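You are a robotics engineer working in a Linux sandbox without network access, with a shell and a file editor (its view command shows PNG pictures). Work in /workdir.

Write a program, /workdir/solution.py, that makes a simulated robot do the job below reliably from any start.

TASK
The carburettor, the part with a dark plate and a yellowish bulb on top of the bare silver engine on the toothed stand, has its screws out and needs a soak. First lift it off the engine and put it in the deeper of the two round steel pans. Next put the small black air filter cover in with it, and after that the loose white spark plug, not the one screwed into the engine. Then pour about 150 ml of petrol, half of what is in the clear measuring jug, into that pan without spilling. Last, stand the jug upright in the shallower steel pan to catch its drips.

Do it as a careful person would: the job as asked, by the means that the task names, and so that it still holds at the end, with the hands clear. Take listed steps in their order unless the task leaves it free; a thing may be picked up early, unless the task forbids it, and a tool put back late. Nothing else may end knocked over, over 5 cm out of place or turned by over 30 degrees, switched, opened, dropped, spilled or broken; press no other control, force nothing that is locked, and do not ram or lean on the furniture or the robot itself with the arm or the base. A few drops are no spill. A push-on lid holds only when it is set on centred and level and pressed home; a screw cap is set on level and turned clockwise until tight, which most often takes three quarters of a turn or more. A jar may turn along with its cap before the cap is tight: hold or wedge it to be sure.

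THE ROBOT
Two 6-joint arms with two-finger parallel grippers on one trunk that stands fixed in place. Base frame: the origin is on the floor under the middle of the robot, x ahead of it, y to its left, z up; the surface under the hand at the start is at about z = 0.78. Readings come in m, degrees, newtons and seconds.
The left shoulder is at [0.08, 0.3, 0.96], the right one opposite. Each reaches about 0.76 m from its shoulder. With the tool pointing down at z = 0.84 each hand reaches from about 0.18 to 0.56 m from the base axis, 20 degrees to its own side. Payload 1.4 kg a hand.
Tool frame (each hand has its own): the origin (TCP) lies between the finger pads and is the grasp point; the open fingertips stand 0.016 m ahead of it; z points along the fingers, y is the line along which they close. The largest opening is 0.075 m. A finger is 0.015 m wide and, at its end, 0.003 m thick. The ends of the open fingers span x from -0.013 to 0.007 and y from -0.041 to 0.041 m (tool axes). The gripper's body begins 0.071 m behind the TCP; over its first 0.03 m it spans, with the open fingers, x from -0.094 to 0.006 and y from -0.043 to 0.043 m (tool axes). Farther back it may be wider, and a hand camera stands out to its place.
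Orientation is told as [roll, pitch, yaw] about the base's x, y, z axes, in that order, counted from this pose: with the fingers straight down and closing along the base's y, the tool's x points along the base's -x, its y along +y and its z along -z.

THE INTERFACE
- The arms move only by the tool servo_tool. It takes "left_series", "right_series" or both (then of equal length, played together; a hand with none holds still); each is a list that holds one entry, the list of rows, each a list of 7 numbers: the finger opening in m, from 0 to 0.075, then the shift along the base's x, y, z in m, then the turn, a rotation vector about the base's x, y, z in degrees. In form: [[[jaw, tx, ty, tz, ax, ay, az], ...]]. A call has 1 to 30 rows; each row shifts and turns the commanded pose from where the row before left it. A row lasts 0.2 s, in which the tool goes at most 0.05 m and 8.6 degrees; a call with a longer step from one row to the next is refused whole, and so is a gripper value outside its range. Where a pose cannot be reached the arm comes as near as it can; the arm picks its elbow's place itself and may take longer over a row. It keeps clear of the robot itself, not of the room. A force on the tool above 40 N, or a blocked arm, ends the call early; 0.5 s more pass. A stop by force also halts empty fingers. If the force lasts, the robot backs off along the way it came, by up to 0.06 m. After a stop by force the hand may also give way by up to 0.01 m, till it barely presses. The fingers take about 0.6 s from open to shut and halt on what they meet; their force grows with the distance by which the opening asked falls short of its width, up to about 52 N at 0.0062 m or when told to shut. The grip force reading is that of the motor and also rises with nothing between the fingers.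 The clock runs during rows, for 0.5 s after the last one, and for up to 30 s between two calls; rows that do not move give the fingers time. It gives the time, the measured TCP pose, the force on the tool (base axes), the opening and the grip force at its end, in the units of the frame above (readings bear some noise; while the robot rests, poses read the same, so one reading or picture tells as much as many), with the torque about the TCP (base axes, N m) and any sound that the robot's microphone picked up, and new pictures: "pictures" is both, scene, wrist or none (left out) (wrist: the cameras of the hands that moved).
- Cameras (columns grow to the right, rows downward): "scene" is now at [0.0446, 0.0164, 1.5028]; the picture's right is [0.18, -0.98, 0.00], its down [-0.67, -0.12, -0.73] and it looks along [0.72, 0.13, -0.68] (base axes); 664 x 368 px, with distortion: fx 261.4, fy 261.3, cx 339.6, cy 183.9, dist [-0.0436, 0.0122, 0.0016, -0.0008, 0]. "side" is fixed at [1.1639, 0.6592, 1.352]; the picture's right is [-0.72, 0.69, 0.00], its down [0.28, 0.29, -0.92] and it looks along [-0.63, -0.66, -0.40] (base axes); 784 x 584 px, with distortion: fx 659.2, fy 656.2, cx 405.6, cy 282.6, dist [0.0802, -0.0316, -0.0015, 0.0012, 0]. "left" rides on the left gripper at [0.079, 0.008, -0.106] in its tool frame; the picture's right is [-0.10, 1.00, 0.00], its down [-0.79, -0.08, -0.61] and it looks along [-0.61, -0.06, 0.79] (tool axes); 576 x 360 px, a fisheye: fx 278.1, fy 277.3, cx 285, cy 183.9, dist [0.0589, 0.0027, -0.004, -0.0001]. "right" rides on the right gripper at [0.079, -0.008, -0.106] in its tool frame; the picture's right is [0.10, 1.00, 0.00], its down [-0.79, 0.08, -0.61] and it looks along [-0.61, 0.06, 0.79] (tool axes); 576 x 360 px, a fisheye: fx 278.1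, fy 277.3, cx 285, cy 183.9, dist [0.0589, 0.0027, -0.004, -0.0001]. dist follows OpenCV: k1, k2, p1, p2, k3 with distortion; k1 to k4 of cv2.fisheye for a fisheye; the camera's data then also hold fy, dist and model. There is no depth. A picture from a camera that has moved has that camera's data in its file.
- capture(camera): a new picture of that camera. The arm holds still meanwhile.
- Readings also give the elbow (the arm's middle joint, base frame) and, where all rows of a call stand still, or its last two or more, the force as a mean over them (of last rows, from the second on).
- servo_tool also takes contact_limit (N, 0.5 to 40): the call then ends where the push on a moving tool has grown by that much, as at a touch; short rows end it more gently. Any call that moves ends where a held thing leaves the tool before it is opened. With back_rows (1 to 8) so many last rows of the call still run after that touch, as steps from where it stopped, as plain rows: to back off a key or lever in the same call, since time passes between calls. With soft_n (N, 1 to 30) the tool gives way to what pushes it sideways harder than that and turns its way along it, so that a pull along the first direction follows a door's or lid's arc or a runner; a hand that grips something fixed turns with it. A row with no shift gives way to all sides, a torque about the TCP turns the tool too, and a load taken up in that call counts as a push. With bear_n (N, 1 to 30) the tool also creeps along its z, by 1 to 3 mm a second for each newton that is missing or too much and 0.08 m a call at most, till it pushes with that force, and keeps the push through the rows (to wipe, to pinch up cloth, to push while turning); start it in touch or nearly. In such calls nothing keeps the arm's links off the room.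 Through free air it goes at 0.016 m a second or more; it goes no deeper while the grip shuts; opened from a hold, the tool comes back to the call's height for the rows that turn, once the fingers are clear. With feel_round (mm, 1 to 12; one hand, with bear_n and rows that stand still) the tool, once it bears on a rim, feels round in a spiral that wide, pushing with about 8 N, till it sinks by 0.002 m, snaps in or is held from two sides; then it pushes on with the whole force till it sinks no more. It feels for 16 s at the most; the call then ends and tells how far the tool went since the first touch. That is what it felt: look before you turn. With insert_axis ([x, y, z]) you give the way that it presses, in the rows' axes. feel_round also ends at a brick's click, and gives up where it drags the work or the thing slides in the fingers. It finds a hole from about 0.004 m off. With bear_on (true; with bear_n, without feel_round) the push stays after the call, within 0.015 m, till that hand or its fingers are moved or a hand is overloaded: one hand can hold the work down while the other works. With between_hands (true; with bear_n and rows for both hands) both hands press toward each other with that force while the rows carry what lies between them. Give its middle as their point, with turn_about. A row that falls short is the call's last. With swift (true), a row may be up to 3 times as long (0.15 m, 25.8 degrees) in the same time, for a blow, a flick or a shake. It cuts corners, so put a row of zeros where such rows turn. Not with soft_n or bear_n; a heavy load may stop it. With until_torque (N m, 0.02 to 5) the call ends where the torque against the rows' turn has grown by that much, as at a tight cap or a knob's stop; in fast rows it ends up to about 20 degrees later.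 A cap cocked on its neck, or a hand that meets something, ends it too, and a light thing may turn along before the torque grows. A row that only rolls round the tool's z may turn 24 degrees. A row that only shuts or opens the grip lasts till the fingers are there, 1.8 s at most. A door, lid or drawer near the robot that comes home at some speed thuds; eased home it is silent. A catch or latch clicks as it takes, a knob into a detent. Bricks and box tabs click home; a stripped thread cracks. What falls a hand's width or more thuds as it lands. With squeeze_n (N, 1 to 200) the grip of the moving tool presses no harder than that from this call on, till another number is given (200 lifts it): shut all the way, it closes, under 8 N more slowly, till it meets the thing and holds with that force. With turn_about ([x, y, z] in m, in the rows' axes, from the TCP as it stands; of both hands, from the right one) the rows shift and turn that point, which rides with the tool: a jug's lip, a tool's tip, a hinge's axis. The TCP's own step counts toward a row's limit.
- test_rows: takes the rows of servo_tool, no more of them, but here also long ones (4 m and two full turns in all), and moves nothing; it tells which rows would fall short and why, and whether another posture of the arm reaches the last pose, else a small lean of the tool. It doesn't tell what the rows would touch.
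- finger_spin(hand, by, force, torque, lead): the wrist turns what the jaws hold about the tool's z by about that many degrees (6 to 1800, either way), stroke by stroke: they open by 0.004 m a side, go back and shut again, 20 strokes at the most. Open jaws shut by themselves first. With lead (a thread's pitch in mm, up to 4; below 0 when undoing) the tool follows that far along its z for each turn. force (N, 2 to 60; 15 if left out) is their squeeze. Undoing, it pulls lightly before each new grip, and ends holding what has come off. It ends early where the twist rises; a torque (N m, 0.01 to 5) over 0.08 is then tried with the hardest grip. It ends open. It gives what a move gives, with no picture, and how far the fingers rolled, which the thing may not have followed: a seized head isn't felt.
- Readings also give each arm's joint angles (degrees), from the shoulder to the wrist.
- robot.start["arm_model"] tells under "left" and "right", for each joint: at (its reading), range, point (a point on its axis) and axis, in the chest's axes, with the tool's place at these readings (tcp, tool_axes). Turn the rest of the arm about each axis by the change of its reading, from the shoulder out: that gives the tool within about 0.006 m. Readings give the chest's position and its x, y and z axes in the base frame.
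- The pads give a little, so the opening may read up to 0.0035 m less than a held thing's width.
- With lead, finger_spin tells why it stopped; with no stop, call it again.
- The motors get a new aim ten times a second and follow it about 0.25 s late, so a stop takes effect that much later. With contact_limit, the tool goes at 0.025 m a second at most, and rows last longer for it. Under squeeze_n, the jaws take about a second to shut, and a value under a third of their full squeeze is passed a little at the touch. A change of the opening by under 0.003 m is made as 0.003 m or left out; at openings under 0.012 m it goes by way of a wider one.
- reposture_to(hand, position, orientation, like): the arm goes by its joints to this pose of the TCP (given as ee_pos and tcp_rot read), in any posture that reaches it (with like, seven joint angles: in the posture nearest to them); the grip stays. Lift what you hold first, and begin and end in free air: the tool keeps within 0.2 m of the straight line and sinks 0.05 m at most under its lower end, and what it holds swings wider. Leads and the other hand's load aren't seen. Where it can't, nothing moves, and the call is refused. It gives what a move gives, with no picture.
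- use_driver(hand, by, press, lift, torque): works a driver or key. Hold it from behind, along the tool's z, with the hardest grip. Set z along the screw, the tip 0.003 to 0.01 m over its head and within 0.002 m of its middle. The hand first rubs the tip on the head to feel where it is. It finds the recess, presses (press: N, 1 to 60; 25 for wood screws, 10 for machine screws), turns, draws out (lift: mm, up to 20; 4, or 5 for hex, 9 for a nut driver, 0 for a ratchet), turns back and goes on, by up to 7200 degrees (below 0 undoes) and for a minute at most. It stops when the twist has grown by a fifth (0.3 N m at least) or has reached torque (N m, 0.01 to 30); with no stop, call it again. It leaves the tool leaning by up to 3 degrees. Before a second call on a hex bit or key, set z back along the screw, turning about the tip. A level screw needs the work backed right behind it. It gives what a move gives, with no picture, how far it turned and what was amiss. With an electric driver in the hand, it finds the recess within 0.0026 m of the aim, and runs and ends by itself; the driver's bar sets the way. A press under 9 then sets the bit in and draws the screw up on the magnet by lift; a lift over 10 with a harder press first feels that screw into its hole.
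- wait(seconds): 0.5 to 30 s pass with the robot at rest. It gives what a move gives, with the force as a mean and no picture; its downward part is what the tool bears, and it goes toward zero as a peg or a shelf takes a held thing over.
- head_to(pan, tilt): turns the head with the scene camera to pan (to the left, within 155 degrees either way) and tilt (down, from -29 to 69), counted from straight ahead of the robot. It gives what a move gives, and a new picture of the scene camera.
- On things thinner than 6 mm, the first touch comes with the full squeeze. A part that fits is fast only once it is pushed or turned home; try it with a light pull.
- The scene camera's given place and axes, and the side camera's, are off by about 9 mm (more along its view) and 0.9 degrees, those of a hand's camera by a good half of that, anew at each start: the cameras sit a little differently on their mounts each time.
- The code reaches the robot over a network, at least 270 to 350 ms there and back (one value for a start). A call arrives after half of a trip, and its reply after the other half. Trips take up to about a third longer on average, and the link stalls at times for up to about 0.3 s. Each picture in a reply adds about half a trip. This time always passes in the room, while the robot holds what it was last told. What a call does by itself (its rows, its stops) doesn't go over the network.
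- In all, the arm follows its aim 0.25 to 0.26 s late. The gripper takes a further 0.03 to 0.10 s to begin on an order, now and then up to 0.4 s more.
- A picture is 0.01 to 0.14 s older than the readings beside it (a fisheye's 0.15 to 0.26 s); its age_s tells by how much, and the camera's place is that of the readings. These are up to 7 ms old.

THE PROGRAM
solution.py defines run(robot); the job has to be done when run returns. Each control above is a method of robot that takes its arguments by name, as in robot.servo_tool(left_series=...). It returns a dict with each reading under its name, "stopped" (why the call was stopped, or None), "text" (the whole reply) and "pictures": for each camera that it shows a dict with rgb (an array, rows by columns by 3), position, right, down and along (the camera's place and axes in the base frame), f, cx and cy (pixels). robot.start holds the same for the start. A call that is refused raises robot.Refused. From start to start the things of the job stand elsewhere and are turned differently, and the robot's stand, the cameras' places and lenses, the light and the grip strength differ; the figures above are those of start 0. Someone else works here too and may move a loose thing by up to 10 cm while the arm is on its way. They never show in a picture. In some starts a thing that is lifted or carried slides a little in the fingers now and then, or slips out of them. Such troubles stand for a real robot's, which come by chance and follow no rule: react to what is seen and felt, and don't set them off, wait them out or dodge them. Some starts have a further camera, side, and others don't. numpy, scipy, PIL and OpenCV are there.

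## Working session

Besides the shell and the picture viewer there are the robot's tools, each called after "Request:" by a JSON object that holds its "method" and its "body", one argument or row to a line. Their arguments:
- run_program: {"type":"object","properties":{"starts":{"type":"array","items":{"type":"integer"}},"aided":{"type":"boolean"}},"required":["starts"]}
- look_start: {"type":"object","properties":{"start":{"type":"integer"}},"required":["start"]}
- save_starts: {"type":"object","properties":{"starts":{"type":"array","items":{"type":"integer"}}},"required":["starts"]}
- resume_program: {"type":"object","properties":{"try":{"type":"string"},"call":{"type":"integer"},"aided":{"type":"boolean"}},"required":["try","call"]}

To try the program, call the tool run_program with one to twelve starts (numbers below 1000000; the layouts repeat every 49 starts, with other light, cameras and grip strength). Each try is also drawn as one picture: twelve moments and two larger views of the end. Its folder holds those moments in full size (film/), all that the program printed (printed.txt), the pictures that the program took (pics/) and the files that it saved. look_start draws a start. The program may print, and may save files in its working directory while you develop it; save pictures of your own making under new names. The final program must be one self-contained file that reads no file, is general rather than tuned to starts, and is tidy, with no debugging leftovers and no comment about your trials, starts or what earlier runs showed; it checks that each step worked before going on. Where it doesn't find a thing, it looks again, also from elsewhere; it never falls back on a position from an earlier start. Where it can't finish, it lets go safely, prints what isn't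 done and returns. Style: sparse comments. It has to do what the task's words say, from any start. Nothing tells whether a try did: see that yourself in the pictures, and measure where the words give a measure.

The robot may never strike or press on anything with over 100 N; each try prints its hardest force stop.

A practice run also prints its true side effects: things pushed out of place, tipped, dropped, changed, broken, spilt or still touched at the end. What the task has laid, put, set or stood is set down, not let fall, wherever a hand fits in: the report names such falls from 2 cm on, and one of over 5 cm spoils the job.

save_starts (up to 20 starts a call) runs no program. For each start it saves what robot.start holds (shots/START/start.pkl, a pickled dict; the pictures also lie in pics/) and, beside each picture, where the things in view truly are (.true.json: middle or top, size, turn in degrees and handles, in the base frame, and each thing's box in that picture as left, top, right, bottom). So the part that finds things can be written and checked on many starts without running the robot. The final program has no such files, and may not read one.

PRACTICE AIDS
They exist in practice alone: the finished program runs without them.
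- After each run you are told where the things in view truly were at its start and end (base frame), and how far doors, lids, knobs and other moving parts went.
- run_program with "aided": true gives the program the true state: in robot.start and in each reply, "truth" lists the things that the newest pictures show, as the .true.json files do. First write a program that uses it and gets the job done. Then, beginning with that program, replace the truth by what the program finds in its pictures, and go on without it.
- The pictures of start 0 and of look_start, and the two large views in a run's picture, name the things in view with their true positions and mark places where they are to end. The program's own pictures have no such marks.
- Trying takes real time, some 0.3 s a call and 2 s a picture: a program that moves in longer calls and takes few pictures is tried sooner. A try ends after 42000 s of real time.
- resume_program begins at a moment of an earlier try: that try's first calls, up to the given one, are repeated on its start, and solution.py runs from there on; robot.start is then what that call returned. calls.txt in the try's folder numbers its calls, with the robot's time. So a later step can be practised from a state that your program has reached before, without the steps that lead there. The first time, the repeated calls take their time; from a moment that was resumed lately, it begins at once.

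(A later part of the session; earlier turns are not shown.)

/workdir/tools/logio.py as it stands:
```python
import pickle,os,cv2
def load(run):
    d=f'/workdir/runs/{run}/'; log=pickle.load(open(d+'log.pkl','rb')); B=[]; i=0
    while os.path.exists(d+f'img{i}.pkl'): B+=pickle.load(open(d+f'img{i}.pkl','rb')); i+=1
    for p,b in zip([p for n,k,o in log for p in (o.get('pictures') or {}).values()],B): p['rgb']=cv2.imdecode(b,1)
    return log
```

Request:
{"method": "run_program", "body": {
  "starts": [18,19,20,21,24,26,28,29],
  "aided": true
}}

```text
start 18: the program ran to its end; ended at 2188 s after 629 calls; force stops 0; side effects: carburettor was let fall 3 cm into its place; air filter cover was let fall 3 cm into its place; picture: runs/018_start18/film.png
truly, at the start (base frame, m): carburettor middle [0.462, 0.174, 1.049], turned -125.0 degrees; steel wash tin middle [0.359, -0.167, 0.809], turned 175.0 degrees; air filter cover middle [0.485, 0.343, 0.793], turned 132.0 degrees; new spark plug middle [0.3, 0.284, 0.789], turned -90.0 degrees; measuring jug middle [0.381, -0.373, 0.852], turned 44.0 degrees; screw dish middle [0.612, -0.28, 0.801], turned -46.0 degrees; sprocket engine stand middle [0.457, 0.165, 0.85], turned -90.0 degrees; starter cup middle [0.441, 0.187, 0.982], turned to 0.0 degrees (shut 0.0, open 360.0); bare engine middle [0.456, 0.18, 0.985], turned -125.0 degrees; choke lever middle [0.433, 0.198, 1.059], turned to 0.0 degrees (shut 0.0, open 40.0); intake block middle [0.467, 0.159, 1.021], turned -125.0 degrees; stop switch wire middle [0.539, 0.237, 0.992]; primer bulb middle [0.449, 0.133, 1.046], slid to -0.0 (shut 0.0, open 0.006); throttle lever middle [0.481, 0.138, 1.046], turned to -0.0 degrees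 (shut 0.0, open 60.0); spark plug middle [0.521, 0.113, 0.97], turned -125.0 degrees; oily cotton rag middle [0.562, -0.638, 0.794]
truly, at the end (base frame, m): carburettor middle [0.378, -0.166, 0.802], turned -26.0 degrees; steel wash tin middle [0.36, -0.167, 0.809], turned 177.0 degrees; air filter cover middle [0.357, -0.188, 0.817], turned -46.0 degrees; new spark plug middle [0.311, -0.157, 0.793], turned 50.0 degrees; measuring jug middle [0.613, -0.29, 0.866], turned -58.0 degrees; screw dish middle [0.612, -0.28, 0.801], turned -46.0 degrees; starter cup middle [0.441, 0.187, 0.982], turned to 0.0 degrees (shut 0.0, open 360.0); throttle lever middle [0.378, -0.207, 0.806], turned to -0.0 degrees (shut 0.0, open 60.0); bare engine middle [0.456, 0.18, 0.985], turned -125.0 degrees
truly, parts that move: starter cup turns from 0 (shut) to 360 (open) degrees: 0 at the start, 0 to 0 on the way, 0 at the end; choke lever turns from 0 (shut) to 40 (open) degrees: 0 at the start, 0 to 0 on the way, 0 at the end; primer bulb slides from 0 (shut) to 6 (open) mm: -0 at the start, -0 to -0 on the way, -0 at the end; throttle lever turns from 0 (shut) to 60 (open) degrees: -0 at the start, -0 to -0 on the way, -0 at the end; toolbox hasp turns from 186 (shut) to 0 (open) degrees: -0 at the start, -0 to -0 on the way, -0 at the end; toolbox lid turns from 0 (shut) to 180 (open) degrees: 180 at the start, 180 to 180 on the way, 180 at the end
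cwd /workdir/runs/018_start18 {}
   [135] stopped: stopped in row 1 (left hand): the held thing left the tool; the commanded pose is now the measured one
Trouble: stopped in row 1 (left hand): the held thing left the tool; the commanded pose is now the measured one
Trouble: the fingers missed the air filter cover
Trouble: the spark plug has not stayed in the deep pan
Trouble: no way to grip the spark plug
Trouble: no way to grip the spark plug
Trouble: no way to grip the spark plug
Done; poured about 152 of 293 ml.
cpu 624 real 3205

start 19: the program ran to its end; ended at 1274 s after 281 calls; force stops 0; side effects: wash tin was pushed out of place; carburettor was dropped, not set down; carburettor was let fall 20 cm into its place; picture: runs/018_start19/film.png
truly, at the start (base frame, m): carburettor middle [0.462, 0.174, 1.049], turned -125.0 degrees; steel wash tin middle [0.416, -0.177, 0.809], turned -82.0 degrees; air filter cover middle [0.354, 0.46, 0.793], turned 38.0 degrees; new spark plug middle [0.3, 0.284, 0.789], turned -90.0 degrees; measuring jug middle [0.462, -0.401, 0.852], turned 73.0 degrees; screw dish middle [0.649, -0.09, 0.801], turned 100.0 degrees; sprocket engine stand middle [0.457, 0.165, 0.85], turned -90.0 degrees; starter cup middle [0.441, 0.187, 0.982], turned to 0.0 degrees (shut 0.0, open 360.0); bare engine middle [0.456, 0.18, 0.985], turned -125.0 degrees; choke lever middle [0.433, 0.198, 1.059], turned to 0.0 degrees (shut 0.0, open 40.0); intake block middle [0.467, 0.159, 1.021], turned -125.0 degrees; stop switch wire middle [0.539, 0.237, 0.992]; primer bulb middle [0.449, 0.133, 1.046], slid to -0.0 (shut 0.0, open 0.006); throttle lever middle [0.481, 0.138, 1.046], turned to -0.0 degrees (shut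 0.0, open 60.0); spark plug middle [0.521, 0.113, 0.97], turned -125.0 degrees; oily cotton rag middle [0.562, -0.638, 0.794]
truly, at the end (base frame, m): carburettor middle [0.49, -0.174, 0.798], turned -147.0 degrees; steel wash tin middle [0.38, -0.243, 0.809], turned -100.0 degrees; air filter cover middle [0.354, 0.46, 0.793], turned 38.0 degrees; new spark plug middle [0.3, 0.284, 0.789], turned -90.0 degrees; measuring jug middle [0.462, -0.401, 0.852], turned 73.0 degrees; screw dish middle [0.649, -0.09, 0.801], turned 100.0 degrees; starter cup middle [0.441, 0.187, 0.982], turned to 0.0 degrees (shut 0.0, open 360.0); bare engine middle [0.456, 0.18, 0.985], turned -125.0 degrees
truly, parts that move: starter cup turns from 0 (shut) to 360 (open) degrees: 0 at the start, 0 to 0 on the way, 0 at the end; choke lever turns from 0 (shut) to 40 (open) degrees: 0 at the start, 0 to 0.2 on the way, 0.2 at the end; primer bulb slides from 0 (shut) to 6 (open) mm: -0 at the start, -0 to -0 on the way, -0 at the end; throttle lever turns from 0 (shut) to 60 (open) degrees: -0 at the start, -0 to -0 on the way, -0 at the end; toolbox hasp turns from 186 (shut) to 0 (open) degrees: -0 at the start, -0 to -0 on the way, -0 at the end; toolbox lid turns from 0 (shut) to 180 (open) degrees: 180 at the start, 180 to 180 on the way, 180 at the end
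cwd /workdir/runs/018_start19 {'carb': 22}
Trouble: DEV DROP
Trouble: the carburettor has been moved
Trouble: no way to grip the carburettor
Trouble: the fingers missed the carburettor
Trouble: the fingers missed the carburettor
Trouble: the carburettor is not where it was
Not done (the carburettor is not where it was): put the carburettor in the deep pan; put the air filter cover in the deep pan; put the spark plug in the deep pan; pour the petrol; stand the jug in the shallow pan
cpu 597 real 2127

start 20: the program ran to its end; ended at 878 s after 204 calls; force stops 0; side effects: none; picture: runs/018_start20/film.png
truly, at the start (base frame, m): carburettor middle [0.512, 0.174, 1.049], turned -125.0 degrees; steel wash tin middle [0.389, -0.133, 0.809], turned 129.0 degrees; air filter cover middle [0.544, 0.391, 0.793], turned -165.0 degrees; new spark plug middle [0.35, 0.284, 0.789], turned -90.0 degrees; measuring jug middle [0.526, -0.444, 0.852], turned -125.0 degrees; screw dish middle [0.748, -0.246, 0.801], turned 88.0 degrees; starter cup middle [0.491, 0.187, 0.982], turned to 0.0 degrees (shut 0.0, open 360.0); sprocket engine stand middle [0.507, 0.165, 0.85], turned -90.0 degrees; bare engine middle [0.506, 0.18, 0.985], turned -125.0 degrees; choke lever middle [0.483, 0.198, 1.059], turned to 0.0 degrees (shut 0.0, open 40.0); intake block middle [0.517, 0.159, 1.021], turned -125.0 degrees; primer bulb middle [0.499, 0.133, 1.046], slid to -0.0 (shut 0.0, open 0.006); stop switch wire middle [0.589, 0.237, 0.992]; throttle lever middle [0.531, 0.138, 1.046], turned to -0.0 degrees (shut 0.0, open 60.0); spark plug middle [0.571, 0.113, 0.97], turned -125.0 degrees; oily cotton rag middle [0.612, -0.638, 0.794]
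truly, at the end (base frame, m): carburettor middle [0.51, 0.171, 1.049], turned -123.0 degrees; steel wash tin middle [0.389, -0.133, 0.809], turned 129.0 degrees; air filter cover middle [0.544, 0.391, 0.793], turned -165.0 degrees; new spark plug middle [0.35, 0.284, 0.789], turned -90.0 degrees; measuring jug middle [0.526, -0.444, 0.852], turned -125.0 degrees; screw dish middle [0.748, -0.246, 0.801], turned 88.0 degrees; choke lever middle [0.48, 0.194, 1.059], turned to 1.6 degrees (shut 0.0, open 40.0)
truly, parts that move: starter cup turns from 0 (shut) to 360 (open) degrees: 0 at the start, 0 to 0 on the way, 0 at the end; choke lever turns from 0 (shut) to 40 (open) degrees: 0 at the start, 0 to 1.6 on the way, 1.6 at the end; primer bulb slides from 0 (shut) to 6 (open) mm: -0 at the start, -0 to -0 on the way, -0 at the end; throttle lever turns from 0 (shut) to 60 (open) degrees: -0 at the start, -0 to -0 on the way, -0 at the end
cwd /workdir/runs/018_start20 {'carb': 3}
Trouble: DEV DROP
Trouble: the fingers missed the carburettor
Trouble: the carburettor has been moved
Trouble: no way to grip the carburettor
Trouble: the carburettor is not where it was
Trouble: the carburettor is not where it was
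Not done (the carburettor is not where it was): put the carburettor in the deep pan; put the air filter cover in the deep pan; put the spark plug in the deep pan; pour the petrol; stand the jug in the shallow pan
cpu 380 real 1496

start 21: the program ran to its end; ended at 1103 s after 387 calls; force stops 0; side effects: none; picture: runs/018_start21/film.png
truly, at the start (base frame, m): carburettor middle [0.562, 0.124, 1.049], turned -125.0 degrees; steel wash tin middle [0.437, -0.128, 0.809], turned 66.0 degrees; air filter cover middle [0.611, 0.338, 0.793], turned 51.0 degrees; new spark plug middle [0.4, 0.234, 0.789], turned -90.0 degrees; measuring jug middle [0.423, -0.386, 0.852], turned 26.0 degrees; screw dish middle [0.685, -0.14, 0.801], turned 79.0 degrees; starter cup middle [0.541, 0.137, 0.982], turned to 0.0 degrees (shut 0.0, open 360.0); sprocket engine stand middle [0.557, 0.115, 0.85], turned -90.0 degrees; bare engine middle [0.556, 0.13, 0.985], turned -125.0 degrees; choke lever middle [0.533, 0.148, 1.059], turned to 0.0 degrees (shut 0.0, open 40.0); stop switch wire middle [0.639, 0.187, 0.992]; intake block middle [0.567, 0.109, 1.021], turned -125.0 degrees; primer bulb middle [0.549, 0.083, 1.046], slid to -0.0 (shut 0.0, open 0.006); throttle lever middle [0.581, 0.088, 1.046], turned to -0.0 degrees (shut 0.0, open 60.0); spark plug middle [0.621, 0.063, 0.97], turned -125.0 degrees
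truly, at the end (base frame, m): carburettor middle [0.432, -0.124, 0.802], turned -168.0 degrees; steel wash tin middle [0.439, -0.127, 0.809], turned 67.0 degrees; air filter cover middle [0.422, -0.121, 0.834], turned 21.0 degrees; new spark plug middle [0.477, -0.137, 0.792], turned 23.0 degrees; measuring jug middle [0.689, -0.152, 0.866], turned -55.0 degrees; screw dish middle [0.685, -0.14, 0.801], turned 79.0 degrees
truly, parts that move: starter cup turns from 0 (shut) to 360 (open) degrees: 0 at the start, 0 to 0 on the way, 0 at the end; choke lever turns from 0 (shut) to 40 (open) degrees: 0 at the start, 0 to 0.1 on the way, 0.1 at the end; primer bulb slides from 0 (shut) to 6 (open) mm: -0 at the start, -0 to -0 on the way, -0 at the end; throttle lever turns from 0 (shut) to 60 (open) degrees: -0 at the start, -0 to -0 on the way, -0 at the end; toolbox hasp turns from 186 (shut) to 0 (open) degrees: -0 at the start, -0 to -0 on the way, -0 at the end
cwd /workdir/runs/018_start21 {'cover': 20}
Trouble: DEV DROP
Done; poured about 139 of 303 ml.
cpu 300 real 1877

start 24: the program ran to its end; ended at 863 s after 270 calls; force stops 0; side effects: carburettor was dropped, not set down; carburettor was let fall 6 cm into its place; new spark plug was let fall 5 cm into its place; picture: runs/018_start24/film.png
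truly, at the start (base frame, m): carburettor middle [0.462, 0.174, 1.049], turned -125.0 degrees; steel wash tin middle [0.329, -0.184, 0.809], turned 25.0 degrees; air filter cover middle [0.382, 0.419, 0.793], turned 38.0 degrees; new spark plug middle [0.3, 0.284, 0.789], turned -90.0 degrees; measuring jug middle [0.503, -0.44, 0.852], turned -135.0 degrees; screw dish middle [0.662, -0.112, 0.801], turned 114.0 degrees; sprocket engine stand middle [0.457, 0.165, 0.85], turned -90.0 degrees; starter cup middle [0.441, 0.187, 0.982], turned to 0.0 degrees (shut 0.0, open 360.0); bare engine middle [0.456, 0.18, 0.985], turned -125.0 degrees; choke lever middle [0.433, 0.198, 1.059], turned to 0.0 degrees (shut 0.0, open 40.0); intake block middle [0.467, 0.159, 1.021], turned -125.0 degrees; stop switch wire middle [0.539, 0.237, 0.992]; primer bulb middle [0.449, 0.133, 1.046], slid to -0.0 (shut 0.0, open 0.006); throttle lever middle [0.481, 0.138, 1.046], turned to -0.0 degrees (shut 0.0, open 60.0); spark plug middle [0.521, 0.113, 0.97], turned -125.0 degrees; oily cotton rag middle [0.562, -0.638, 0.794]
truly, at the end (base frame, m): carburettor middle [0.345, -0.172, 0.802], turned -175.0 degrees; steel wash tin middle [0.33, -0.183, 0.809], turned 25.0 degrees; air filter cover middle [0.331, -0.165, 0.834], turned 11.0 degrees; new spark plug middle [0.265, 0.309, 0.789], turned 11.0 degrees; measuring jug middle [0.503, -0.44, 0.852], turned -135.0 degrees; screw dish middle [0.662, -0.112, 0.801], turned 114.0 degrees; throttle lever middle [0.33, -0.21, 0.799], turned to -0.0 degrees (shut 0.0, open 60.0); primer bulb middle [0.306, -0.187, 0.799], slid to -0.0 (shut 0.0, open 0.006); starter cup middle [0.442, 0.187, 0.982], turned to 0.0 degrees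 (shut 0.0, open 360.0); bare engine middle [0.456, 0.18, 0.985], turned -125.0 degrees
truly, parts that move: starter cup turns from 0 (shut) to 360 (open) degrees: 0 at the start, 0 to 0 on the way, 0 at the end; choke lever turns from 0 (shut) to 40 (open) degrees: 0 at the start, 0 to 0 on the way, 0 at the end; primer bulb slides from 0 (shut) to 6 (open) mm: -0 at the start, -0 to -0 on the way, -0 at the end; throttle lever turns from 0 (shut) to 60 (open) degrees: -0 at the start, -0 to -0 on the way, -0 at the end; toolbox hasp turns from 186 (shut) to 0 (open) degrees: -0 at the start, -0 to -0 on the way, -0 at the end
cwd /workdir/runs/018_start24 {'plug': 16}
   [80] stopped: stopped in row 1 (left hand): the held thing left the tool; the commanded pose is now the measured one
Trouble: stopped in row 1 (left hand): the held thing left the tool; the commanded pose is now the measured one
   [125] stopped: stopped in row 25 (left hand): the held thing left the tool; the commanded pose is now the measured one
Trouble: stopped in row 25 (left hand): the held thing left the tool; the commanded pose is now the measured one
Trouble: DEV DROP
Trouble: no free way for the arm
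Trouble: no free way for the arm
Trouble: no free way for the arm
Trouble: no free way for the arm
Trouble: no free way for the arm
Not done (no free way for the arm): put the spark plug in the deep pan; pour the petrol; stand the jug in the shallow pan
cpu 237 real 1304

start 26: the program ran to its end; ended at 1262 s after 270 calls; force stops 0; side effects: wash tin was pushed out of place; picture: runs/018_start26/film.png
truly, at the start (base frame, m): carburettor middle [0.462, 0.174, 1.049], turned -125.0 degrees; steel wash tin middle [0.41, -0.121, 0.809], turned -179.0 degrees; air filter cover middle [0.428, 0.374, 0.793], turned -165.0 degrees; new spark plug middle [0.3, 0.284, 0.789], turned -90.0 degrees; measuring jug middle [0.34, -0.408, 0.852], turned 7.0 degrees; screw dish middle [0.675, -0.071, 0.801], turned -37.0 degrees; sprocket engine stand middle [0.457, 0.165, 0.85], turned -90.0 degrees; starter cup middle [0.441, 0.187, 0.982], turned to 0.0 degrees (shut 0.0, open 360.0); bare engine middle [0.456, 0.18, 0.985], turned -125.0 degrees; choke lever middle [0.433, 0.198, 1.059], turned to 0.0 degrees (shut 0.0, open 40.0); intake block middle [0.467, 0.159, 1.021], turned -125.0 degrees; stop switch wire middle [0.539, 0.237, 0.992]; primer bulb middle [0.449, 0.133, 1.046], slid to -0.0 (shut 0.0, open 0.006); throttle lever middle [0.481, 0.138, 1.046], turned to -0.0 degrees (shut 0.0, open 60.0); spark plug middle [0.521, 0.113, 0.97], turned -125.0 degrees; oily cotton rag middle [0.562, -0.638, 0.794]
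truly, at the end (base frame, m): carburettor middle [0.399, -0.093, 0.818], turned 72.0 degrees; steel wash tin middle [0.44, -0.182, 0.809], turned -174.0 degrees; air filter cover middle [0.428, 0.374, 0.793], turned -165.0 degrees; new spark plug middle [0.3, 0.284, 0.789], turned -90.0 degrees; measuring jug middle [0.34, -0.408, 0.852], turned 7.0 degrees; screw dish middle [0.675, -0.071, 0.801], turned -37.0 degrees; starter cup middle [0.441, 0.187, 0.982], turned to 0.0 degrees (shut 0.0, open 360.0); bare engine middle [0.456, 0.18, 0.985], turned -125.0 degrees
truly, parts that move: starter cup turns from 0 (shut) to 360 (open) degrees: 0 at the start, 0 to 0 on the way, 0 at the end; choke lever turns from 0 (shut) to 40 (open) degrees: 0 at the start, 0 to 0 on the way, 0 at the end; primer bulb slides from 0 (shut) to 6 (open) mm: -0 at the start, -0 to -0 on the way, -0 at the end; throttle lever turns from 0 (shut) to 60 (open) degrees: -0 at the start, -0 to -0 on the way, -0 at the end; toolbox hasp turns from 186 (shut) to 0 (open) degrees: -0 at the start, -0 to -0 on the way, -0 at the end
cwd /workdir/runs/018_start26 {'carb': 12}
Trouble: DEV DROP
Trouble: the fingers missed the carburettor
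Trouble: the carburettor has been moved
Trouble: the carburettor is not where it was
Trouble: the carburettor is not where it was
Trouble: no way to grip the carburettor
Not done (no way to grip the carburettor): put the carburettor in the deep pan; put the air filter cover in the deep pan; put the spark plug in the deep pan; pour the petrol; stand the jug in the shallow pan
cpu 610 real 2235

start 28: the program ran to its end; ended at 788 s after 196 calls; force stops 0; side effects: carburettor was let fall 3 cm into its place; picture: runs/018_start28/film.png
truly, at the start (base frame, m): carburettor middle [0.562, 0.224, 1.049], turned -125.0 degrees; steel wash tin middle [0.567, -0.083, 0.809], turned 80.0 degrees; air filter cover middle [0.543, 0.519, 0.793], turned -55.0 degrees; new spark plug middle [0.4, 0.334, 0.789], turned -90.0 degrees; measuring jug middle [0.511, -0.396, 0.852], turned -120.0 degrees; screw dish middle [0.795, -0.053, 0.801], turned 5.0 degrees; sprocket engine stand middle [0.557, 0.215, 0.85], turned -90.0 degrees; starter cup middle [0.541, 0.237, 0.982], turned to 0.0 degrees (shut 0.0, open 360.0); bare engine middle [0.556, 0.23, 0.985], turned -125.0 degrees; choke lever middle [0.533, 0.248, 1.059], turned to 0.0 degrees (shut 0.0, open 40.0); intake block middle [0.567, 0.209, 1.021], turned -125.0 degrees; primer bulb middle [0.549, 0.183, 1.046], slid to -0.0 (shut 0.0, open 0.006); throttle lever middle [0.581, 0.188, 1.046], turned to -0.0 degrees (shut 0.0, open 60.0); spark plug middle [0.621, 0.163, 0.97], turned -125.0 degrees; stop switch wire middle [0.639, 0.287, 0.992]
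truly, at the end (base frame, m): carburettor middle [0.52, 0.24, 1.027], turned -131.0 degrees; steel wash tin middle [0.567, -0.083, 0.809], turned 80.0 degrees; air filter cover middle [0.543, 0.519, 0.793], turned -55.0 degrees; new spark plug middle [0.4, 0.334, 0.789], turned -90.0 degrees; measuring jug middle [0.511, -0.396, 0.852], turned -120.0 degrees; screw dish middle [0.795, -0.053, 0.801], turned 5.0 degrees; choke lever middle [0.496, 0.267, 1.014], turned to 0.0 degrees (shut 0.0, open 40.0); primer bulb middle [0.503, 0.201, 1.028], slid to -0.0 (shut 0.0, open 0.006)
truly, parts that move: starter cup turns from 0 (shut) to 360 (open) degrees: 0 at the start, 0 to 0 on the way, 0 at the end; choke lever turns from 0 (shut) to 40 (open) degrees: 0 at the start, 0 to 0 on the way, 0 at the end; primer bulb slides from 0 (shut) to 6 (open) mm: -0 at the start, -0 to -0 on the way, -0 at the end; throttle lever turns from 0 (shut) to 60 (open) degrees: -0 at the start, -0 to -0 on the way, -0 at the end
cwd /workdir/runs/018_start28 {}
   [74] stopped: stopped in row 10 (left hand): the held thing left the tool; the commanded pose is now the measured one
Trouble: stopped in row 10 (left hand): the held thing left the tool; the commanded pose is now the measured one
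Trouble: the carburettor is not where it was
Trouble: the fingers missed the carburettor
Trouble: the fingers missed the carburettor
Trouble: the carburettor has been moved
Trouble: no way to grip the carburettor
Not done (no way to grip the carburettor): put the carburettor in the deep pan; put the air filter cover in the deep pan; put the spark plug in the deep pan; pour the petrol; stand the jug in the shallow pan
cpu 351 real 1482

start 29: the program ran to its end; ended at 1550 s after 516 calls; force stops 0; side effects: none; picture: runs/018_start29/film.png
truly, at the start (base frame, m): carburettor middle [0.512, 0.224, 1.049], turned -125.0 degrees; steel wash tin middle [0.452, -0.053, 0.809], turned -88.0 degrees; air filter cover middle [0.357, 0.49, 0.793], turned 151.0 degrees; new spark plug middle [0.35, 0.334, 0.789], turned -90.0 degrees; measuring jug middle [0.525, -0.263, 0.852], turned 44.0 degrees; screw dish middle [0.689, -0.039, 0.801], turned -128.0 degrees; sprocket engine stand middle [0.507, 0.215, 0.85], turned -90.0 degrees; starter cup middle [0.491, 0.237, 0.982], turned to 0.0 degrees (shut 0.0, open 360.0); bare engine middle [0.506, 0.23, 0.985], turned -125.0 degrees; choke lever middle [0.483, 0.248, 1.059], turned to 0.0 degrees (shut 0.0, open 40.0); intake block middle [0.517, 0.209, 1.021], turned -125.0 degrees; primer bulb middle [0.499, 0.183, 1.046], slid to -0.0 (shut 0.0, open 0.006); throttle lever middle [0.531, 0.188, 1.046], turned to -0.0 degrees (shut 0.0, open 60.0); stop switch wire middle [0.589, 0.287, 0.992]; spark plug middle [0.571, 0.163, 0.97], turned -125.0 degrees; oily cotton rag middle [0.612, -0.588, 0.794]
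truly, at the end (base frame, m): carburettor middle [0.448, -0.04, 0.802], turned -167.0 degrees; steel wash tin middle [0.452, -0.053, 0.809], turned -88.0 degrees; air filter cover middle [0.437, -0.041, 0.834], turned -172.0 degrees; new spark plug middle [0.5, -0.078, 0.793], turned -27.0 degrees; measuring jug middle [0.697, -0.049, 0.866], turned -56.0 degrees; screw dish middle [0.689, -0.039, 0.801], turned -128.0 degrees; starter cup middle [0.491, 0.237, 0.982], turned to 0.0 degrees (shut 0.0, open 360.0); bare engine middle [0.506, 0.23, 0.985], turned -125.0 degrees
truly, parts that move: starter cup turns from 0 (shut) to 360 (open) degrees: 0 at the start, 0 to 0 on the way, 0 at the end; choke lever turns from 0 (shut) to 40 (open) degrees: 0 at the start, 0 to 0 on the way, 0 at the end; primer bulb slides from 0 (shut) to 6 (open) mm: -0 at the start, -0 to -0 on the way, -0 at the end; throttle lever turns from 0 (shut) to 60 (open) degrees: -0 at the start, -0 to -0 on the way, -0 at the end; toolbox hasp turns from 186 (shut) to 0 (open) degrees: -0 at the start, -0 to -0 on the way, -0 at the end
cwd /workdir/runs/018_start29 {'cover': 30, 'plug': 24}
Trouble: DEV DROP
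Trouble: DEV DROP
Trouble: the spark plug has been moved
Trouble: the spark plug has been moved
Done; poured about 156 of 306 ml.
cpu 439 real 2530
```

```bash
cd /workdir; tail -3 /tmp/mem.log; sort -k4 -n /tmp/mem.log | tail -2; ls runs/018_start28; for s in 28 20; do echo == $s; cut -c1-170 runs/018_start$s/diag.txt; done
```

```text
09:23:39 Mem: 3984 274 3777 13 115 3710 0.03 0.15 0.90 1/129 5337 1
09:24:10 Mem: 3984 274 3776 13 115 3710 0.17 0.18 0.89 2/129 5344 1
09:24:40 Mem: 3984 253 3812 13 84 3731 0.10 0.16 0.86 2/128 5351 1
08:46:06 Mem: 3984 2032 1775 13 403 1952 5.65 5.67 4.72 7/167 4570 17
08:46:36 Mem: 3984 2041 1763 13 407 1943 6.07 5.76 4.78 8/167 4577 17
calls.txt
diag.txt
film
film.png
img0.pkl
img1.pkl
log.pkl
notes.pkl
pics
printed.txt
solution.py
== 28
[-1] cwd /workdir/runs/018_start28 {}
[48] identify tin 3 0.52 err 1,0,-0 yaw 0 tilt 0/0 guess err 1,-1,-1 yaw 0 tilt 0/0 1s
[58] identify carb 3 0.21 err -3,-0,1 yaw -0 tilt 1/0 guess err -0,4,1 yaw -3 tilt 0/0 3s
[63] track carb False was err -3,-0,1 yaw -0 tilt 1/0 now err 0,-2,-0 yaw -1 tilt 1/0 3s
[67] track carb False was err 0,-2,-0 yaw -1 tilt 1/0 now err -1,-5,1 yaw -1 tilt 1/0 3s
[74]    [74] stopped: stopped in row 10 (left hand): the held thing left the tool; the commanded pose is now the measured one
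[74] Trouble: stopped in row 10 (left hand): the held thing left the tool; the commanded pose is now the measured one
[86] identify carb 3 0.19 err 19,-15,37 yaw 126 tilt 37/37 guess err 41,11,27 yaw -126 tilt 55/37 27s
[92] track carb raised was err 19,-15,37 yaw 126 tilt 37/37 now err 19,-15,37 yaw 126 tilt 37/37 2s
[92] Trouble: the carburettor is not where it was
[102] identify carb 3 0.16 err 11,-26,48 yaw -1 tilt 90/37 guess err 14,-5,50 yaw -126 tilt 55/37 27s
[111] identify carb 3 0.19 err 43,-30,57 yaw -131 tilt 23/37 guess err 10,-5,50 yaw -126 tilt 55/37 29s
[120] track carb False was err 43,-30,57 yaw -131 tilt 23/37 now err 35,-34,56 yaw -141 tilt 23/37 3s
[124] track carb False was err 35,-34,56 yaw -141 tilt 23/37 now err 35,-34,56 yaw -141 tilt 23/37 2s
[131] Trouble: the fingers missed the carburettor
[143] identify carb 3 0.19 err 5,-21,63 yaw 111 tilt 43/37 guess err 10,-13,58 yaw -15 tilt 49/37 27s
[153] track carb False was err 5,-21,63 yaw 111 tilt 43/37 now err 5,-21,63 yaw 111 tilt 43/37 2s
[159] track carb False was err 5,-21,63 yaw 111 tilt 43/37 now err 5,-21,63 yaw 111 tilt 43/37 3s
[164] Trouble: the fingers missed the carburettor
[175] identify carb 3 0.19 err 17,-27,55 yaw 90 tilt 45/36 guess err 9,-6,53 yaw -130 tilt 55/36 27s
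[180] track carb True was err 17,-27,55 yaw 90 tilt 45/36 now err 131,-71,54 yaw 91 tilt 45/36 2s
[180] Trouble: the carburettor has been moved
[192] identify carb 3 0.20 err 96,-64,51 yaw -142 tilt 19/36 guess err 92,-84,33 yaw 41 tilt 180/36 29s
[192] Trouble: no way to grip the carburettor
[192] Not done (no way to grip the carburettor): put the carburettor in the deep pan; put the air filter cover in the deep pan; put the spark plug in the deep pan; pour t
[196] cpu 351 real 1482
== 20
[-1] cwd /workdir/runs/018_start20 {'carb': 3}
[48] identify tin 3 0.54 err 1,-1,0 yaw 0 tilt 0/0 guess err -1,1,-1 yaw 0 tilt 0/0 1s
[58] identify carb 3 0.30 err -2,-1,2 yaw -0 tilt 0/0 guess err -3,-0,1 yaw -3 tilt 0/0 2s
[64] track carb False was err -2,-1,2 yaw -0 tilt 0/0 now err 0,-1,-0 yaw 0 tilt 1/0 3s
[71] track carb False was err 0,-1,-0 yaw 0 tilt 1/0 now err 1,-5,-0 yaw -1 tilt 1/0 3s
[80] Trouble: DEV DROP
[92] identify carb 3 0.20 err -6,33,37 yaw 102 tilt 50/0 guess err -7,39,28 yaw -139 tilt 55/0 28s
[97] track carb False was err -6,33,37 yaw 102 tilt 50/0 now err -6,33,37 yaw 102 tilt 50/0 3s
[103] track carb False was err -6,33,37 yaw 102 tilt 50/0 now err -6,33,37 yaw 102 tilt 50/0 2s
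[111] Trouble: the fingers missed the carburettor
[123] identify carb 3 0.20 err 20,29,35 yaw -144 tilt 23/0 guess err -4,56,20 yaw -117 tilt 23/0 27s
[132] track carb True was err 20,29,35 yaw -144 tilt 23/0 now err 126,89,35 yaw -145 tilt 22/0 2s
[132] Trouble: the carburettor has been moved
[143] identify carb 3 0.18 err 162,136,39 yaw 48 tilt 180/0 guess err 161,128,70 yaw -76 tilt 103/0 26s
[152] identify carb 3 0.20 err 151,137,44 yaw 46 tilt 171/0 guess err 161,128,70 yaw -76 tilt 103/0 25s
[152] Trouble: no way to grip the carburettor
[164] identify carb 3 0.17 err 161,122,48 yaw 109 tilt 167/0 guess err 135,158,52 yaw -34 tilt 89/0 27s
[174] identify carb 3 0.15 err 164,128,53 yaw 97 tilt 180/0 guess err 139,162,52 yaw -34 tilt 89/0 28s
[181] identify carb 3 0.17 err -254,328,-239 yaw -169 tilt 55/0 guess err -221,302,-250 yaw 9 tilt 180/0 20s
[183] identify carb 2 0.18 err -288,178,-90 yaw -149 tilt 103/0 guess err -282,200,-104 yaw 9 tilt 180/0 18s
[189] track carb raised was err -288,178,-90 yaw -149 tilt 103/0 now err -288,178,-90 yaw -149 tilt 103/0 2s
[189] Trouble: the carburettor is not where it was
[194] identify carb 1 0.31 err -269,217,-134 yaw 8 tilt 180/0 guess err -288,178,-90 yaw -148 tilt 103/0 8s
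[200] track carb raised was err -269,217,-134 yaw 8 tilt 180/0 now err -269,217,-134 yaw 8 tilt 180/0 2s
[200] Trouble: the carburettor is not where it was
[200] Not done (the carburettor is not where it was): put the carburettor in the deep pan; put the air filter cover in the deep pan; put the spark plug in the deep pan; p
[204] cpu 380 real 1496
```

```bash
cd /workdir && for s in 24; do echo == $s; cut -c1-170 runs/018_start$s/diag.txt; done; cat tools/tr.py; cat tools/data.py
```

```text
== 24
[-1] cwd /workdir/runs/018_start24 {'plug': 16}
[48] identify tin 3 0.42 err 2,-2,1 yaw 0 tilt 1/0 guess err -1,0,-1 yaw 0 tilt 0/0 1s
[58] identify carb 3 0.27 err -7,2,1 yaw 1 tilt 0/0 guess err -4,-0,1 yaw -3 tilt 0/0 3s
[65] track carb False was err -7,2,1 yaw 1 tilt 0/0 now err -3,-0,-1 yaw 1 tilt 1/0 3s
[69] track carb False was err -3,-0,-1 yaw 1 tilt 1/0 now err -1,-4,-2 yaw -1 tilt 1/0 3s
[77] in_hand carb was err -3,-4,-3 yaw 0 tilt 3/2 now err 3,-5,-1 yaw -2 tilt 2/2 w 0.0688 1s
[80]    [80] stopped: stopped in row 1 (left hand): the held thing left the tool; the commanded pose is now the measured one
[80] Trouble: stopped in row 1 (left hand): the held thing left the tool; the commanded pose is now the measured one
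[94] identify carb 3 0.31 err -2,0,-0 yaw 1 tilt 0/0 guess err -4,3,1 yaw 7 tilt 0/0 29s
[103] identify cover 3 0.51 err -2,-1,0 yaw 1 tilt 0/0 guess err -3,2,0 yaw 10 tilt 0/0 2s
[113] track cover False was err -2,-1,0 yaw 1 tilt 0/0 now err -2,-1,-0 yaw 2 tilt 0/0 2s
[117] track cover False was err -2,-1,-0 yaw 2 tilt 0/0 now err -0,-3,-2 yaw 1 tilt 0/0 2s
[124] in_hand cover was err 1,-3,-1 yaw 1 tilt 2/1 now err 0,-2,-1 yaw 1 tilt 4/1 w 0.0551 1s
[125]    [125] stopped: stopped in row 25 (left hand): the held thing left the tool; the commanded pose is now the measured one
[125] Trouble: stopped in row 25 (left hand): the held thing left the tool; the commanded pose is now the measured one
[138] identify cover 3 0.64 err -1,-1,-12 yaw -179 tilt 180/0 guess err -7,-13,22 yaw 161 tilt 113/0 16s
[145] track cover False was err -1,-1,-12 yaw -179 tilt 180/0 now err -1,-2,-13 yaw -180 tilt 180/0 2s
[149] track cover False was err -1,-2,-13 yaw -180 tilt 180/0 now err -1,-2,-13 yaw 180 tilt 180/0 3s
[157] in_hand cover was err -1,-2,-13 yaw 179 tilt 178/1 now err -1,-4,-15 yaw 179 tilt 177/1 w 0.0562 1s
[162] in_hand cover was err 2,-3,-14 yaw 179 tilt 179/2 now err 1,-3,-14 yaw 178 tilt 179/2 w 0.0562 1s
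[163] track tin False was err 1,-3,1 yaw 0 tilt 1/0 now err 1,-1,0 yaw 0 tilt 0/0 3s
[171] release cover [ 6. 15. 55.]
[176] after cover 2 0.25 was err 6,-4,2 yaw 179 tilt 180/0 now err 2,1,-13 yaw 170 tilt 163/0
[187] identify plug 3 0.40 err -2,-1,2 yaw 6 tilt 90/102 guess err -3,-5,2 yaw -4 tilt 90/102 1s
[192] track plug False was err -2,-1,2 yaw 6 tilt 90/102 now err -0,-5,2 yaw 1 tilt 90/102 2s
[196] track plug False was err -0,-5,2 yaw 1 tilt 90/102 now err -0,-8,2 yaw 0 tilt 90/102 1s
[205] Trouble: DEV DROP
[218] Trouble: no free way for the arm
[230] Trouble: no free way for the arm
[242] Trouble: no free way for the arm
[254] Trouble: no free way for the arm
[266] Trouble: no free way for the arm
[266] Not done (no free way for the arm): put the spark plug in the deep pan; pour the petrol; stand the jug in the shallow pan
[270] cpu 237 real 1304
import sys; sys.path[:0]=['/workdir/tools','/workdir/src']
import pickle,numpy as np
np.set_printoptions(suppress=True,linewidth=200)
run,h=sys.argv[1:3]; log=pickle.load(open(f'/workdir/runs/{run}/log.pkl','rb')); cmd=np.array(log[0][2][h+'_ee_pos'])
for i,(n,k,o) in enumerate(log):
    r=np.array((k.get(h+'_series') or [[[0]*7]])[0]); cmd=cmd+r[:,1:4].sum(0)
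    if int(sys.argv[3])<=i<=int(sys.argv[4]) and h+'_ee_pos' in o:
        print(i,n[:5],len(r),(r[:,1:4].sum(0)*1e3).round(1),r[:,4:].sum(0).round(1),o[h+'_ee_pos'],'lag',((cmd-o[h+'_ee_pos'])*1e3).round(),o[h+'_tcp_rot'],o[h+'_contact_force'],o[h+'_width'],(o['stopped'] or '')[:30])
import logio,copy
from tcal import *
from f_things import *
from shapes import crop,draw,circle,loadrun
NAMES={'carb':'carburettor','cover':'air filter cover','plug':'new spark plug','tin':'steel wash tin','dish':'screw dish','jug':'measuring jug'}
View.balls=()
SHAPES={n:k.shape for n,k in KINDS.items()}
RUNS=[f'016_start{s}' for s in(0,6,8,10,11,12,13,14,15,16,18,30)]
def TP(v,n):
    t=v.truth[NAMES[n]]; T=pose(rot_z(t['yaw']),t['centre'][:2]+[t['foot_top_z'][0]])
    return T@pose(p=[-0.0155,0,0]) if n=='jug' else T
def data(run):
    f=f'/workdir/runs/{run}/views.pkl'
    if os.path.exists(f):
        c,S=pickle.load(open(f,'rb')); log=logio.load(run)
        for v in S: v.rgb=list(log[v.i][2]['pictures'].values())[0]['rgb']
        return c,S
    log,c=setup(run); notes={i:n for n,i in pickle.load(open(f'/workdir/runs/{run}/notes.pkl','rb'))}
    S=[];T={}; last=None
    for i,(n,k,o) in enumerate(log):
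        for t in o.get('truth') or []: T[t['name']]=t
        if 'left_ee_pos' in o: last=o
        if i==0 or not o.get('pictures'): continue
        h=list(o['pictures'])[0]
        if h in SIDES: v=mkshot(dict(last,pictures=o['pictures']),h); v.name=notes.get(i,'shot')
        else: v=View(o['pictures'][h]); v.name='head'
        v.truth=dict(T); v.fresh=[t['name'] for t in o.get('truth') or []]; v.i=i; v.now={k:x for k,x in last.items() if k.startswith(('left_','right_','time'))}; S.append(v)
        if v.name=='survey': c.shots[h].append(v)
    c.overview=next(v for v in S if v.name=='head'); c.solve()
    for v in S:
        if v.name=='head': c.place(v)
        elif v.name!='survey': c.link(v,0.002,0.012); v.good=c.refine(v)
    c.maps={}; keep=[v.rgb for v in S]
    for v in S: v.rgb=None
    pickle.dump((c,S),open(f,'wb'))
    for v,k in zip(S,keep): v.rgb=k
    return c,S
def bgr(v,g=0.75,flip=True):
    im=(255*(v.rgb[...,::-1]/255)**g).astype(np.uint8)
    return (im[::-1,::-1] if flip and v.fisheye else im).copy()
if __name__=='__main__':
    for run in sys.argv[1:]:
        c,S=data(run); print(run,len(S)); show(c)
COL={0:(0,255,0),1:(255,128,0),2:(0,255,255),3:(255,0,255)}
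def overlay(v,sh,T,half=None,size=380,gamma=0.65,label='',stretch=False,sp=0.002):
    im,pr=crop(v,apply(T,sh.middle),half or sh.radius*1.25,size,gamma,stretch); rows=sh.marks(apply(inv(T),v.eye),sp*sh.radius/0.05)
    for k in(1,0,2,3):
        for p in pr(apply(T,rows[rows[:,6]==k,:3])):
            x,y=np.round(p).astype(int)
            if 0<=x<size-1 and 0<=y<size-1: im[y:y+2,x:x+2]=COL[k]
    cv2.putText(im,f'{v.i} {v.name} {label}',(3,14),0,0.45,(0,255,255),1); return im
def TT(v,n):
    T=TP(v,n)
    if n=='plug': T[2,3]=v.truth[NAMES[n]]['centre'][2]; T=T@pose(rot([0,np.pi/2,0]))
    return T
def diff(T,T0,sh):
    return np.r_[(apply(T,sh.middle)-apply(T0,sh.middle))*1e3,np.degrees(rotvec(T[:3,:3]@T0[:3,:3].T))].round(1)
```

```bash
cd /workdir && grep -h "in_hand carb" runs/01[78]_start*/diag.txt -H | cut -c6-140; cat tools/mont.py; python tools/tr.py 018_start24 left 66 82 | cut -c1-190; python tools/tr.py 018_start28 left 66 76 | cut -c1-190
```

```text
017_start2/diag.txt:[94] in_hand carb was err -1,-1,-0 yaw -0 tilt 3/2 now err 1,-4,1 yaw -2 tilt 2/2 w 0.0583 1s
017_start2/diag.txt:[100] in_hand carb was err -4,-4,7 yaw -1 tilt 0/1 now err -7,-5,9 yaw -5 tilt 4/1 w 0.0583 1s
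017_start2/diag.txt:[107] in_hand carb was err -5,-6,7 yaw -5 tilt 0/4 now err -3,-5,6 yaw -2 tilt 3/4 w 0.0583 1s
017_start5/diag.txt:[100] in_hand carb was err 0,1,-3 yaw -2 tilt 2/2 now err 4,-2,-1 yaw -1 tilt 1/2 w 0.0589 1s
017_start5/diag.txt:[105] in_hand carb was err -0,-2,5 yaw -1 tilt 0/2 now err -1,-5,5 yaw -2 tilt 0/2 w 0.0589 1s
017_start9/diag.txt:[90] in_hand carb was err -2,0,-3 yaw -2 tilt 3/1 now err 1,-3,-1 yaw -2 tilt 1/1 w 0.0588 1s
017_start9/diag.txt:[97] in_hand carb was err -1,-2,6 yaw -0 tilt 0/3 now err -1,-4,6 yaw -2 tilt 2/3 w 0.0588 1s
018_start18/diag.txt:[75] in_hand carb was err -1,-5,-3 yaw 0 tilt 3/2 now err 3,-5,-2 yaw -2 tilt 1/2 w 0.0684 1s
018_start18/diag.txt:[80] in_hand carb was err 2,-8,17 yaw -1 tilt 1/29 now err -2,-0,1 yaw -2 tilt 30/29 w 0.0582 1s
018_start18/diag.txt:[88] in_hand carb was err 5,-1,1 yaw -1 tilt 110/107 now err 6,-1,-0 yaw -2 tilt 107/107 w 0.0582 1s
018_start19/diag.txt:[75] in_hand carb was err 1,-0,-1 yaw -2 tilt 3/2 now err 3,-4,1 yaw -2 tilt 1/2 w 0.0588 1s
018_start21/diag.txt:[78] in_hand carb was err -2,3,1 yaw -1 tilt 3/2 now err 1,0,2 yaw -1 tilt 2/2 w 0.0586 1s
018_start21/diag.txt:[85] in_hand carb was err -3,3,5 yaw -1 tilt 0/2 now err -4,0,5 yaw -2 tilt 1/2 w 0.0586 1s
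018_start24/diag.txt:[77] in_hand carb was err -3,-4,-3 yaw 0 tilt 3/2 now err 3,-5,-1 yaw -2 tilt 2/2 w 0.0688 1s
018_start26/diag.txt:[78] in_hand carb was err -1,-4,-1 yaw -0 tilt 3/2 now err 4,-3,0 yaw -2 tilt 2/2 w 0.0684 1s
018_start29/diag.txt:[76] in_hand carb was err -1,-7,-2 yaw 0 tilt 2/2 now err 3,-6,0 yaw -2 tilt 1/2 w 0.0688 1s
018_start29/diag.txt:[83] in_hand carb was err -3,-3,1 yaw -2 tilt 1/3 now err -4,-5,0 yaw -3 tilt 1/3 w 0.0688 1s
import sys,cv2,numpy as np
def mont(files,out,cols=2,scale=1.0,crop=None,label=True):
    ims=[]
    for f in files:
        im=cv2.imread(f) if isinstance(f,str) else f
        if crop: im=im[crop[1]:crop[3],crop[0]:crop[2]]
        im=cv2.resize(im,None,fx=scale,fy=scale,interpolation=cv2.INTER_CUBIC if scale>1 else cv2.INTER_AREA)
        if label and isinstance(f,str): cv2.putText(im,'/'.join(f.split('/')[-3:]).replace('pics/',''),(3,12),0,0.42,(0,255,255),1)
        ims.append(im)
    h=max(i.shape[0] for i in ims); w=max(i.shape[1] for i in ims)
    rows=(len(ims)+cols-1)//cols
    M=np.zeros((h*rows,w*cols,3),np.uint8)
    for k,i in enumerate(ims):
        M[(k//cols)*h:(k//cols)*h+i.shape[0],(k%cols)*w:(k%cols)*w+i.shape[1]]=i
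    cv2.imwrite(out,M)
if __name__=='__main__':
    import argparse
    p=argparse.ArgumentParser(); p.add_argument('files',nargs='+'); p.add_argument('-o',default='/workdir/v/m.png'); p.add_argument('-c',type=int,default=2); p.add_argument('-s',type=float,default=1); p.add_argument('--crop',type=int,nargs=4)
    a=p.parse_args(); mont(a.files,a.o,a.c,a.s,a.crop)
66 servo 5 [ 27.5 -19.  -36.4] [-0.1  0.9  0.1] [0.4191, 0.2068, 1.1143] lag [ 2. -3. -3.] [-1.4, -41.9, -32.0] [-0.7, 1.2, 1.3] 0.0749 
67 servo 1 [ 2.4 -1.7 -2.6] [ 0.  -0.1  0.4] [0.4211, 0.2049, 1.1111] lag [ 2. -3. -2.] [-1.3, -41.6, -31.6] [-2.8, -0.4, -0.1] 0.0749 
70 servo 4 [ 12.   -8.4 -14.1] [-0.3 -0.4 -1.5] [0.4333, 0.1973, 1.0964] lag [ 2. -3. -2.] [-1.3, -41.9, -32.5] [-0.6, 0.9, 0.8] 0.0749 
71 servo 1 [-0.2 -0.8  0.6] [-0.2 -0.2 -0.6] [0.4342, 0.1965, 1.0969] lag [ 1. -3. -2.] [-1.1, -42.2, -33.1] [0.6, 1.0, 2.5] 0.0749 
72 servo 6 [ 13.3 -10.7 -21.5] [-0.2  0.2 -0.2] [0.4465, 0.1839, 1.077] lag [ 2. -1. -3.] [-1.2, -42.5, -33.7] [-0.9, 0.7, 1.4] 0.0749 
73 servo 1 [ 0.9  1.7 -1.4] [0.  0.3 0.5] [0.4477, 0.185, 1.0727] lag [ 2. -1. -0.] [-1.7, -42.0, -33.1] [-1.2, 0.5, -0.5] 0.0749 
74 servo 2 [0. 0. 0.] [0. 0. 0.] [0.4479, 0.1847, 1.0729] lag [ 2. -1. -1.] [-1.8, -42.2, -32.8] [1.6, -0.1, 2.7] 0.0688 
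75 wait 1 [0. 0. 0.] [0 0 0] [0.4479, 0.1847, 1.0729] lag [ 2. -1. -1.] [-1.8, -42.2, -32.8] [2.3, -1.0, 2.9] 0.0688 
76 servo 10 [ 0.4 -0.1 49.9] [-0. -0.  0.] [0.4449, 0.1863, 1.1142] lag [ 5. -2.  8.] [-2.6, -40.6, -32.2] [-5.2, 0.6, -6.6] 0.0688 
78 servo 30 [ -99.6 -301.4 -201.8] [  6.    1.8 -36.8] [0.3469, -0.1099, 0.9158] lag [ 3. -7.  5.] [-2.1, -35.9, -69.2] [-2.4, 2.4, -0.3] 0.0688 
79 servo 4 [-26.9 -54.4 -12.8] [-4.3 -3.1 -5.5] [0.319, -0.1599, 0.8972] lag [  4. -12.  10.] [-0.7, -39.8, -75.6] [-0.5, 2.0, -0.9] 0.0688 
80 servo 1 [-0.5 -8.5  2.1] [-1.1 -0.3 -0.1] [0.3235, -0.1761, 0.9102] lag [-1. -4. -0.] [0.5, -43.3, -76.5] [0.2, -0.2, 0.4] 0.0 stopped in row 1 (left hand): 
81 wait 1 [0. 0. 0.] [0 0 0] [0.3236, -0.1761, 0.9102] lag [-1. -4. -0.] [0.5, -43.3, -76.5] [0.1, -0.5, 0.8] 0.0 
82 servo 2 [0. 0. 0.] [0. 0. 0.] [0.3235, -0.1761, 0.9101] lag [-1. -4. -0.] [0.5, -43.3, -76.5] [0.3, 0.8, -0.3] 0.0158 
68 servo 4 [ 10.2  -9.8 -11.5] [ 0.   0.2 -0.2] [0.5312, 0.2497, 1.0975] lag [ 2. -0. -6.] [-3.9, -47.7, -33.0] [-3.0, 1.4, -0.6] 0.0749 
69 servo 1 [ 0.6 -0.6 -4.5] [-0.   0.4 -0.2] [0.5322, 0.2489, 1.0915] lag [ 2.  0. -4.] [-4.4, -47.2, -32.7] [1.4, 2.1, 2.6] 0.0749 
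70 servo 6 [ 15.6 -11.5 -18.7] [-0.  -0.2 -0.2] [0.5486, 0.2379, 1.0776] lag [ 1. -0. -9.] [-4.0, -47.7, -33.1] [-9.8, 0.3, -4.1] 0.0749 
71 servo 1 [-0.5 -0.3 -2.9] [ 0.   0.3 -0. ] [0.5514, 0.2368, 1.0773] lag [ -2.   1. -12.] [-3.9, -48.5, -33.5] [-5.9, 0.3, -0.7] 0.0749 
72 servo 2 [0. 0. 0.] [0. 0. 0.] [0.5513, 0.2369, 1.0768] lag [ -2.   0. -11.] [-3.9, -48.4, -33.4] [-3.9, 0.5, -0.6] 0.0587 
73 wait 1 [0. 0. 0.] [0 0 0] [0.5513, 0.2369, 1.0768] lag [ -2.   0. -11.] [-3.9, -48.4, -33.4] [-3.6, 0.6, -0.3] 0.0587 
74 servo 10 [-0.4  0.  49.8] [-0.  0.  0.] [0.5497, 0.2386, 1.1159] lag [-1. -1. -1.] [-4.5, -46.6, -32.7] [-1.3, -0.2, -0.5] 0.0 stopped in row 10 (left hand):
75 wait 1 [0. 0. 0.] [0 0 0] [0.5493, 0.2385, 1.1163] lag [-1. -1. -1.] [-4.5, -46.6, -32.7] [-3.9, 1.0, -3.2] 0.0 
76 servo 2 [0. 0. 0.] [0. 0. 0.] [0.5493, 0.2382, 1.1169] lag [-1. -1. -2.] [-4.4, -46.7, -32.7] [-4.5, 0.4, -3.7] 0.0158 
```

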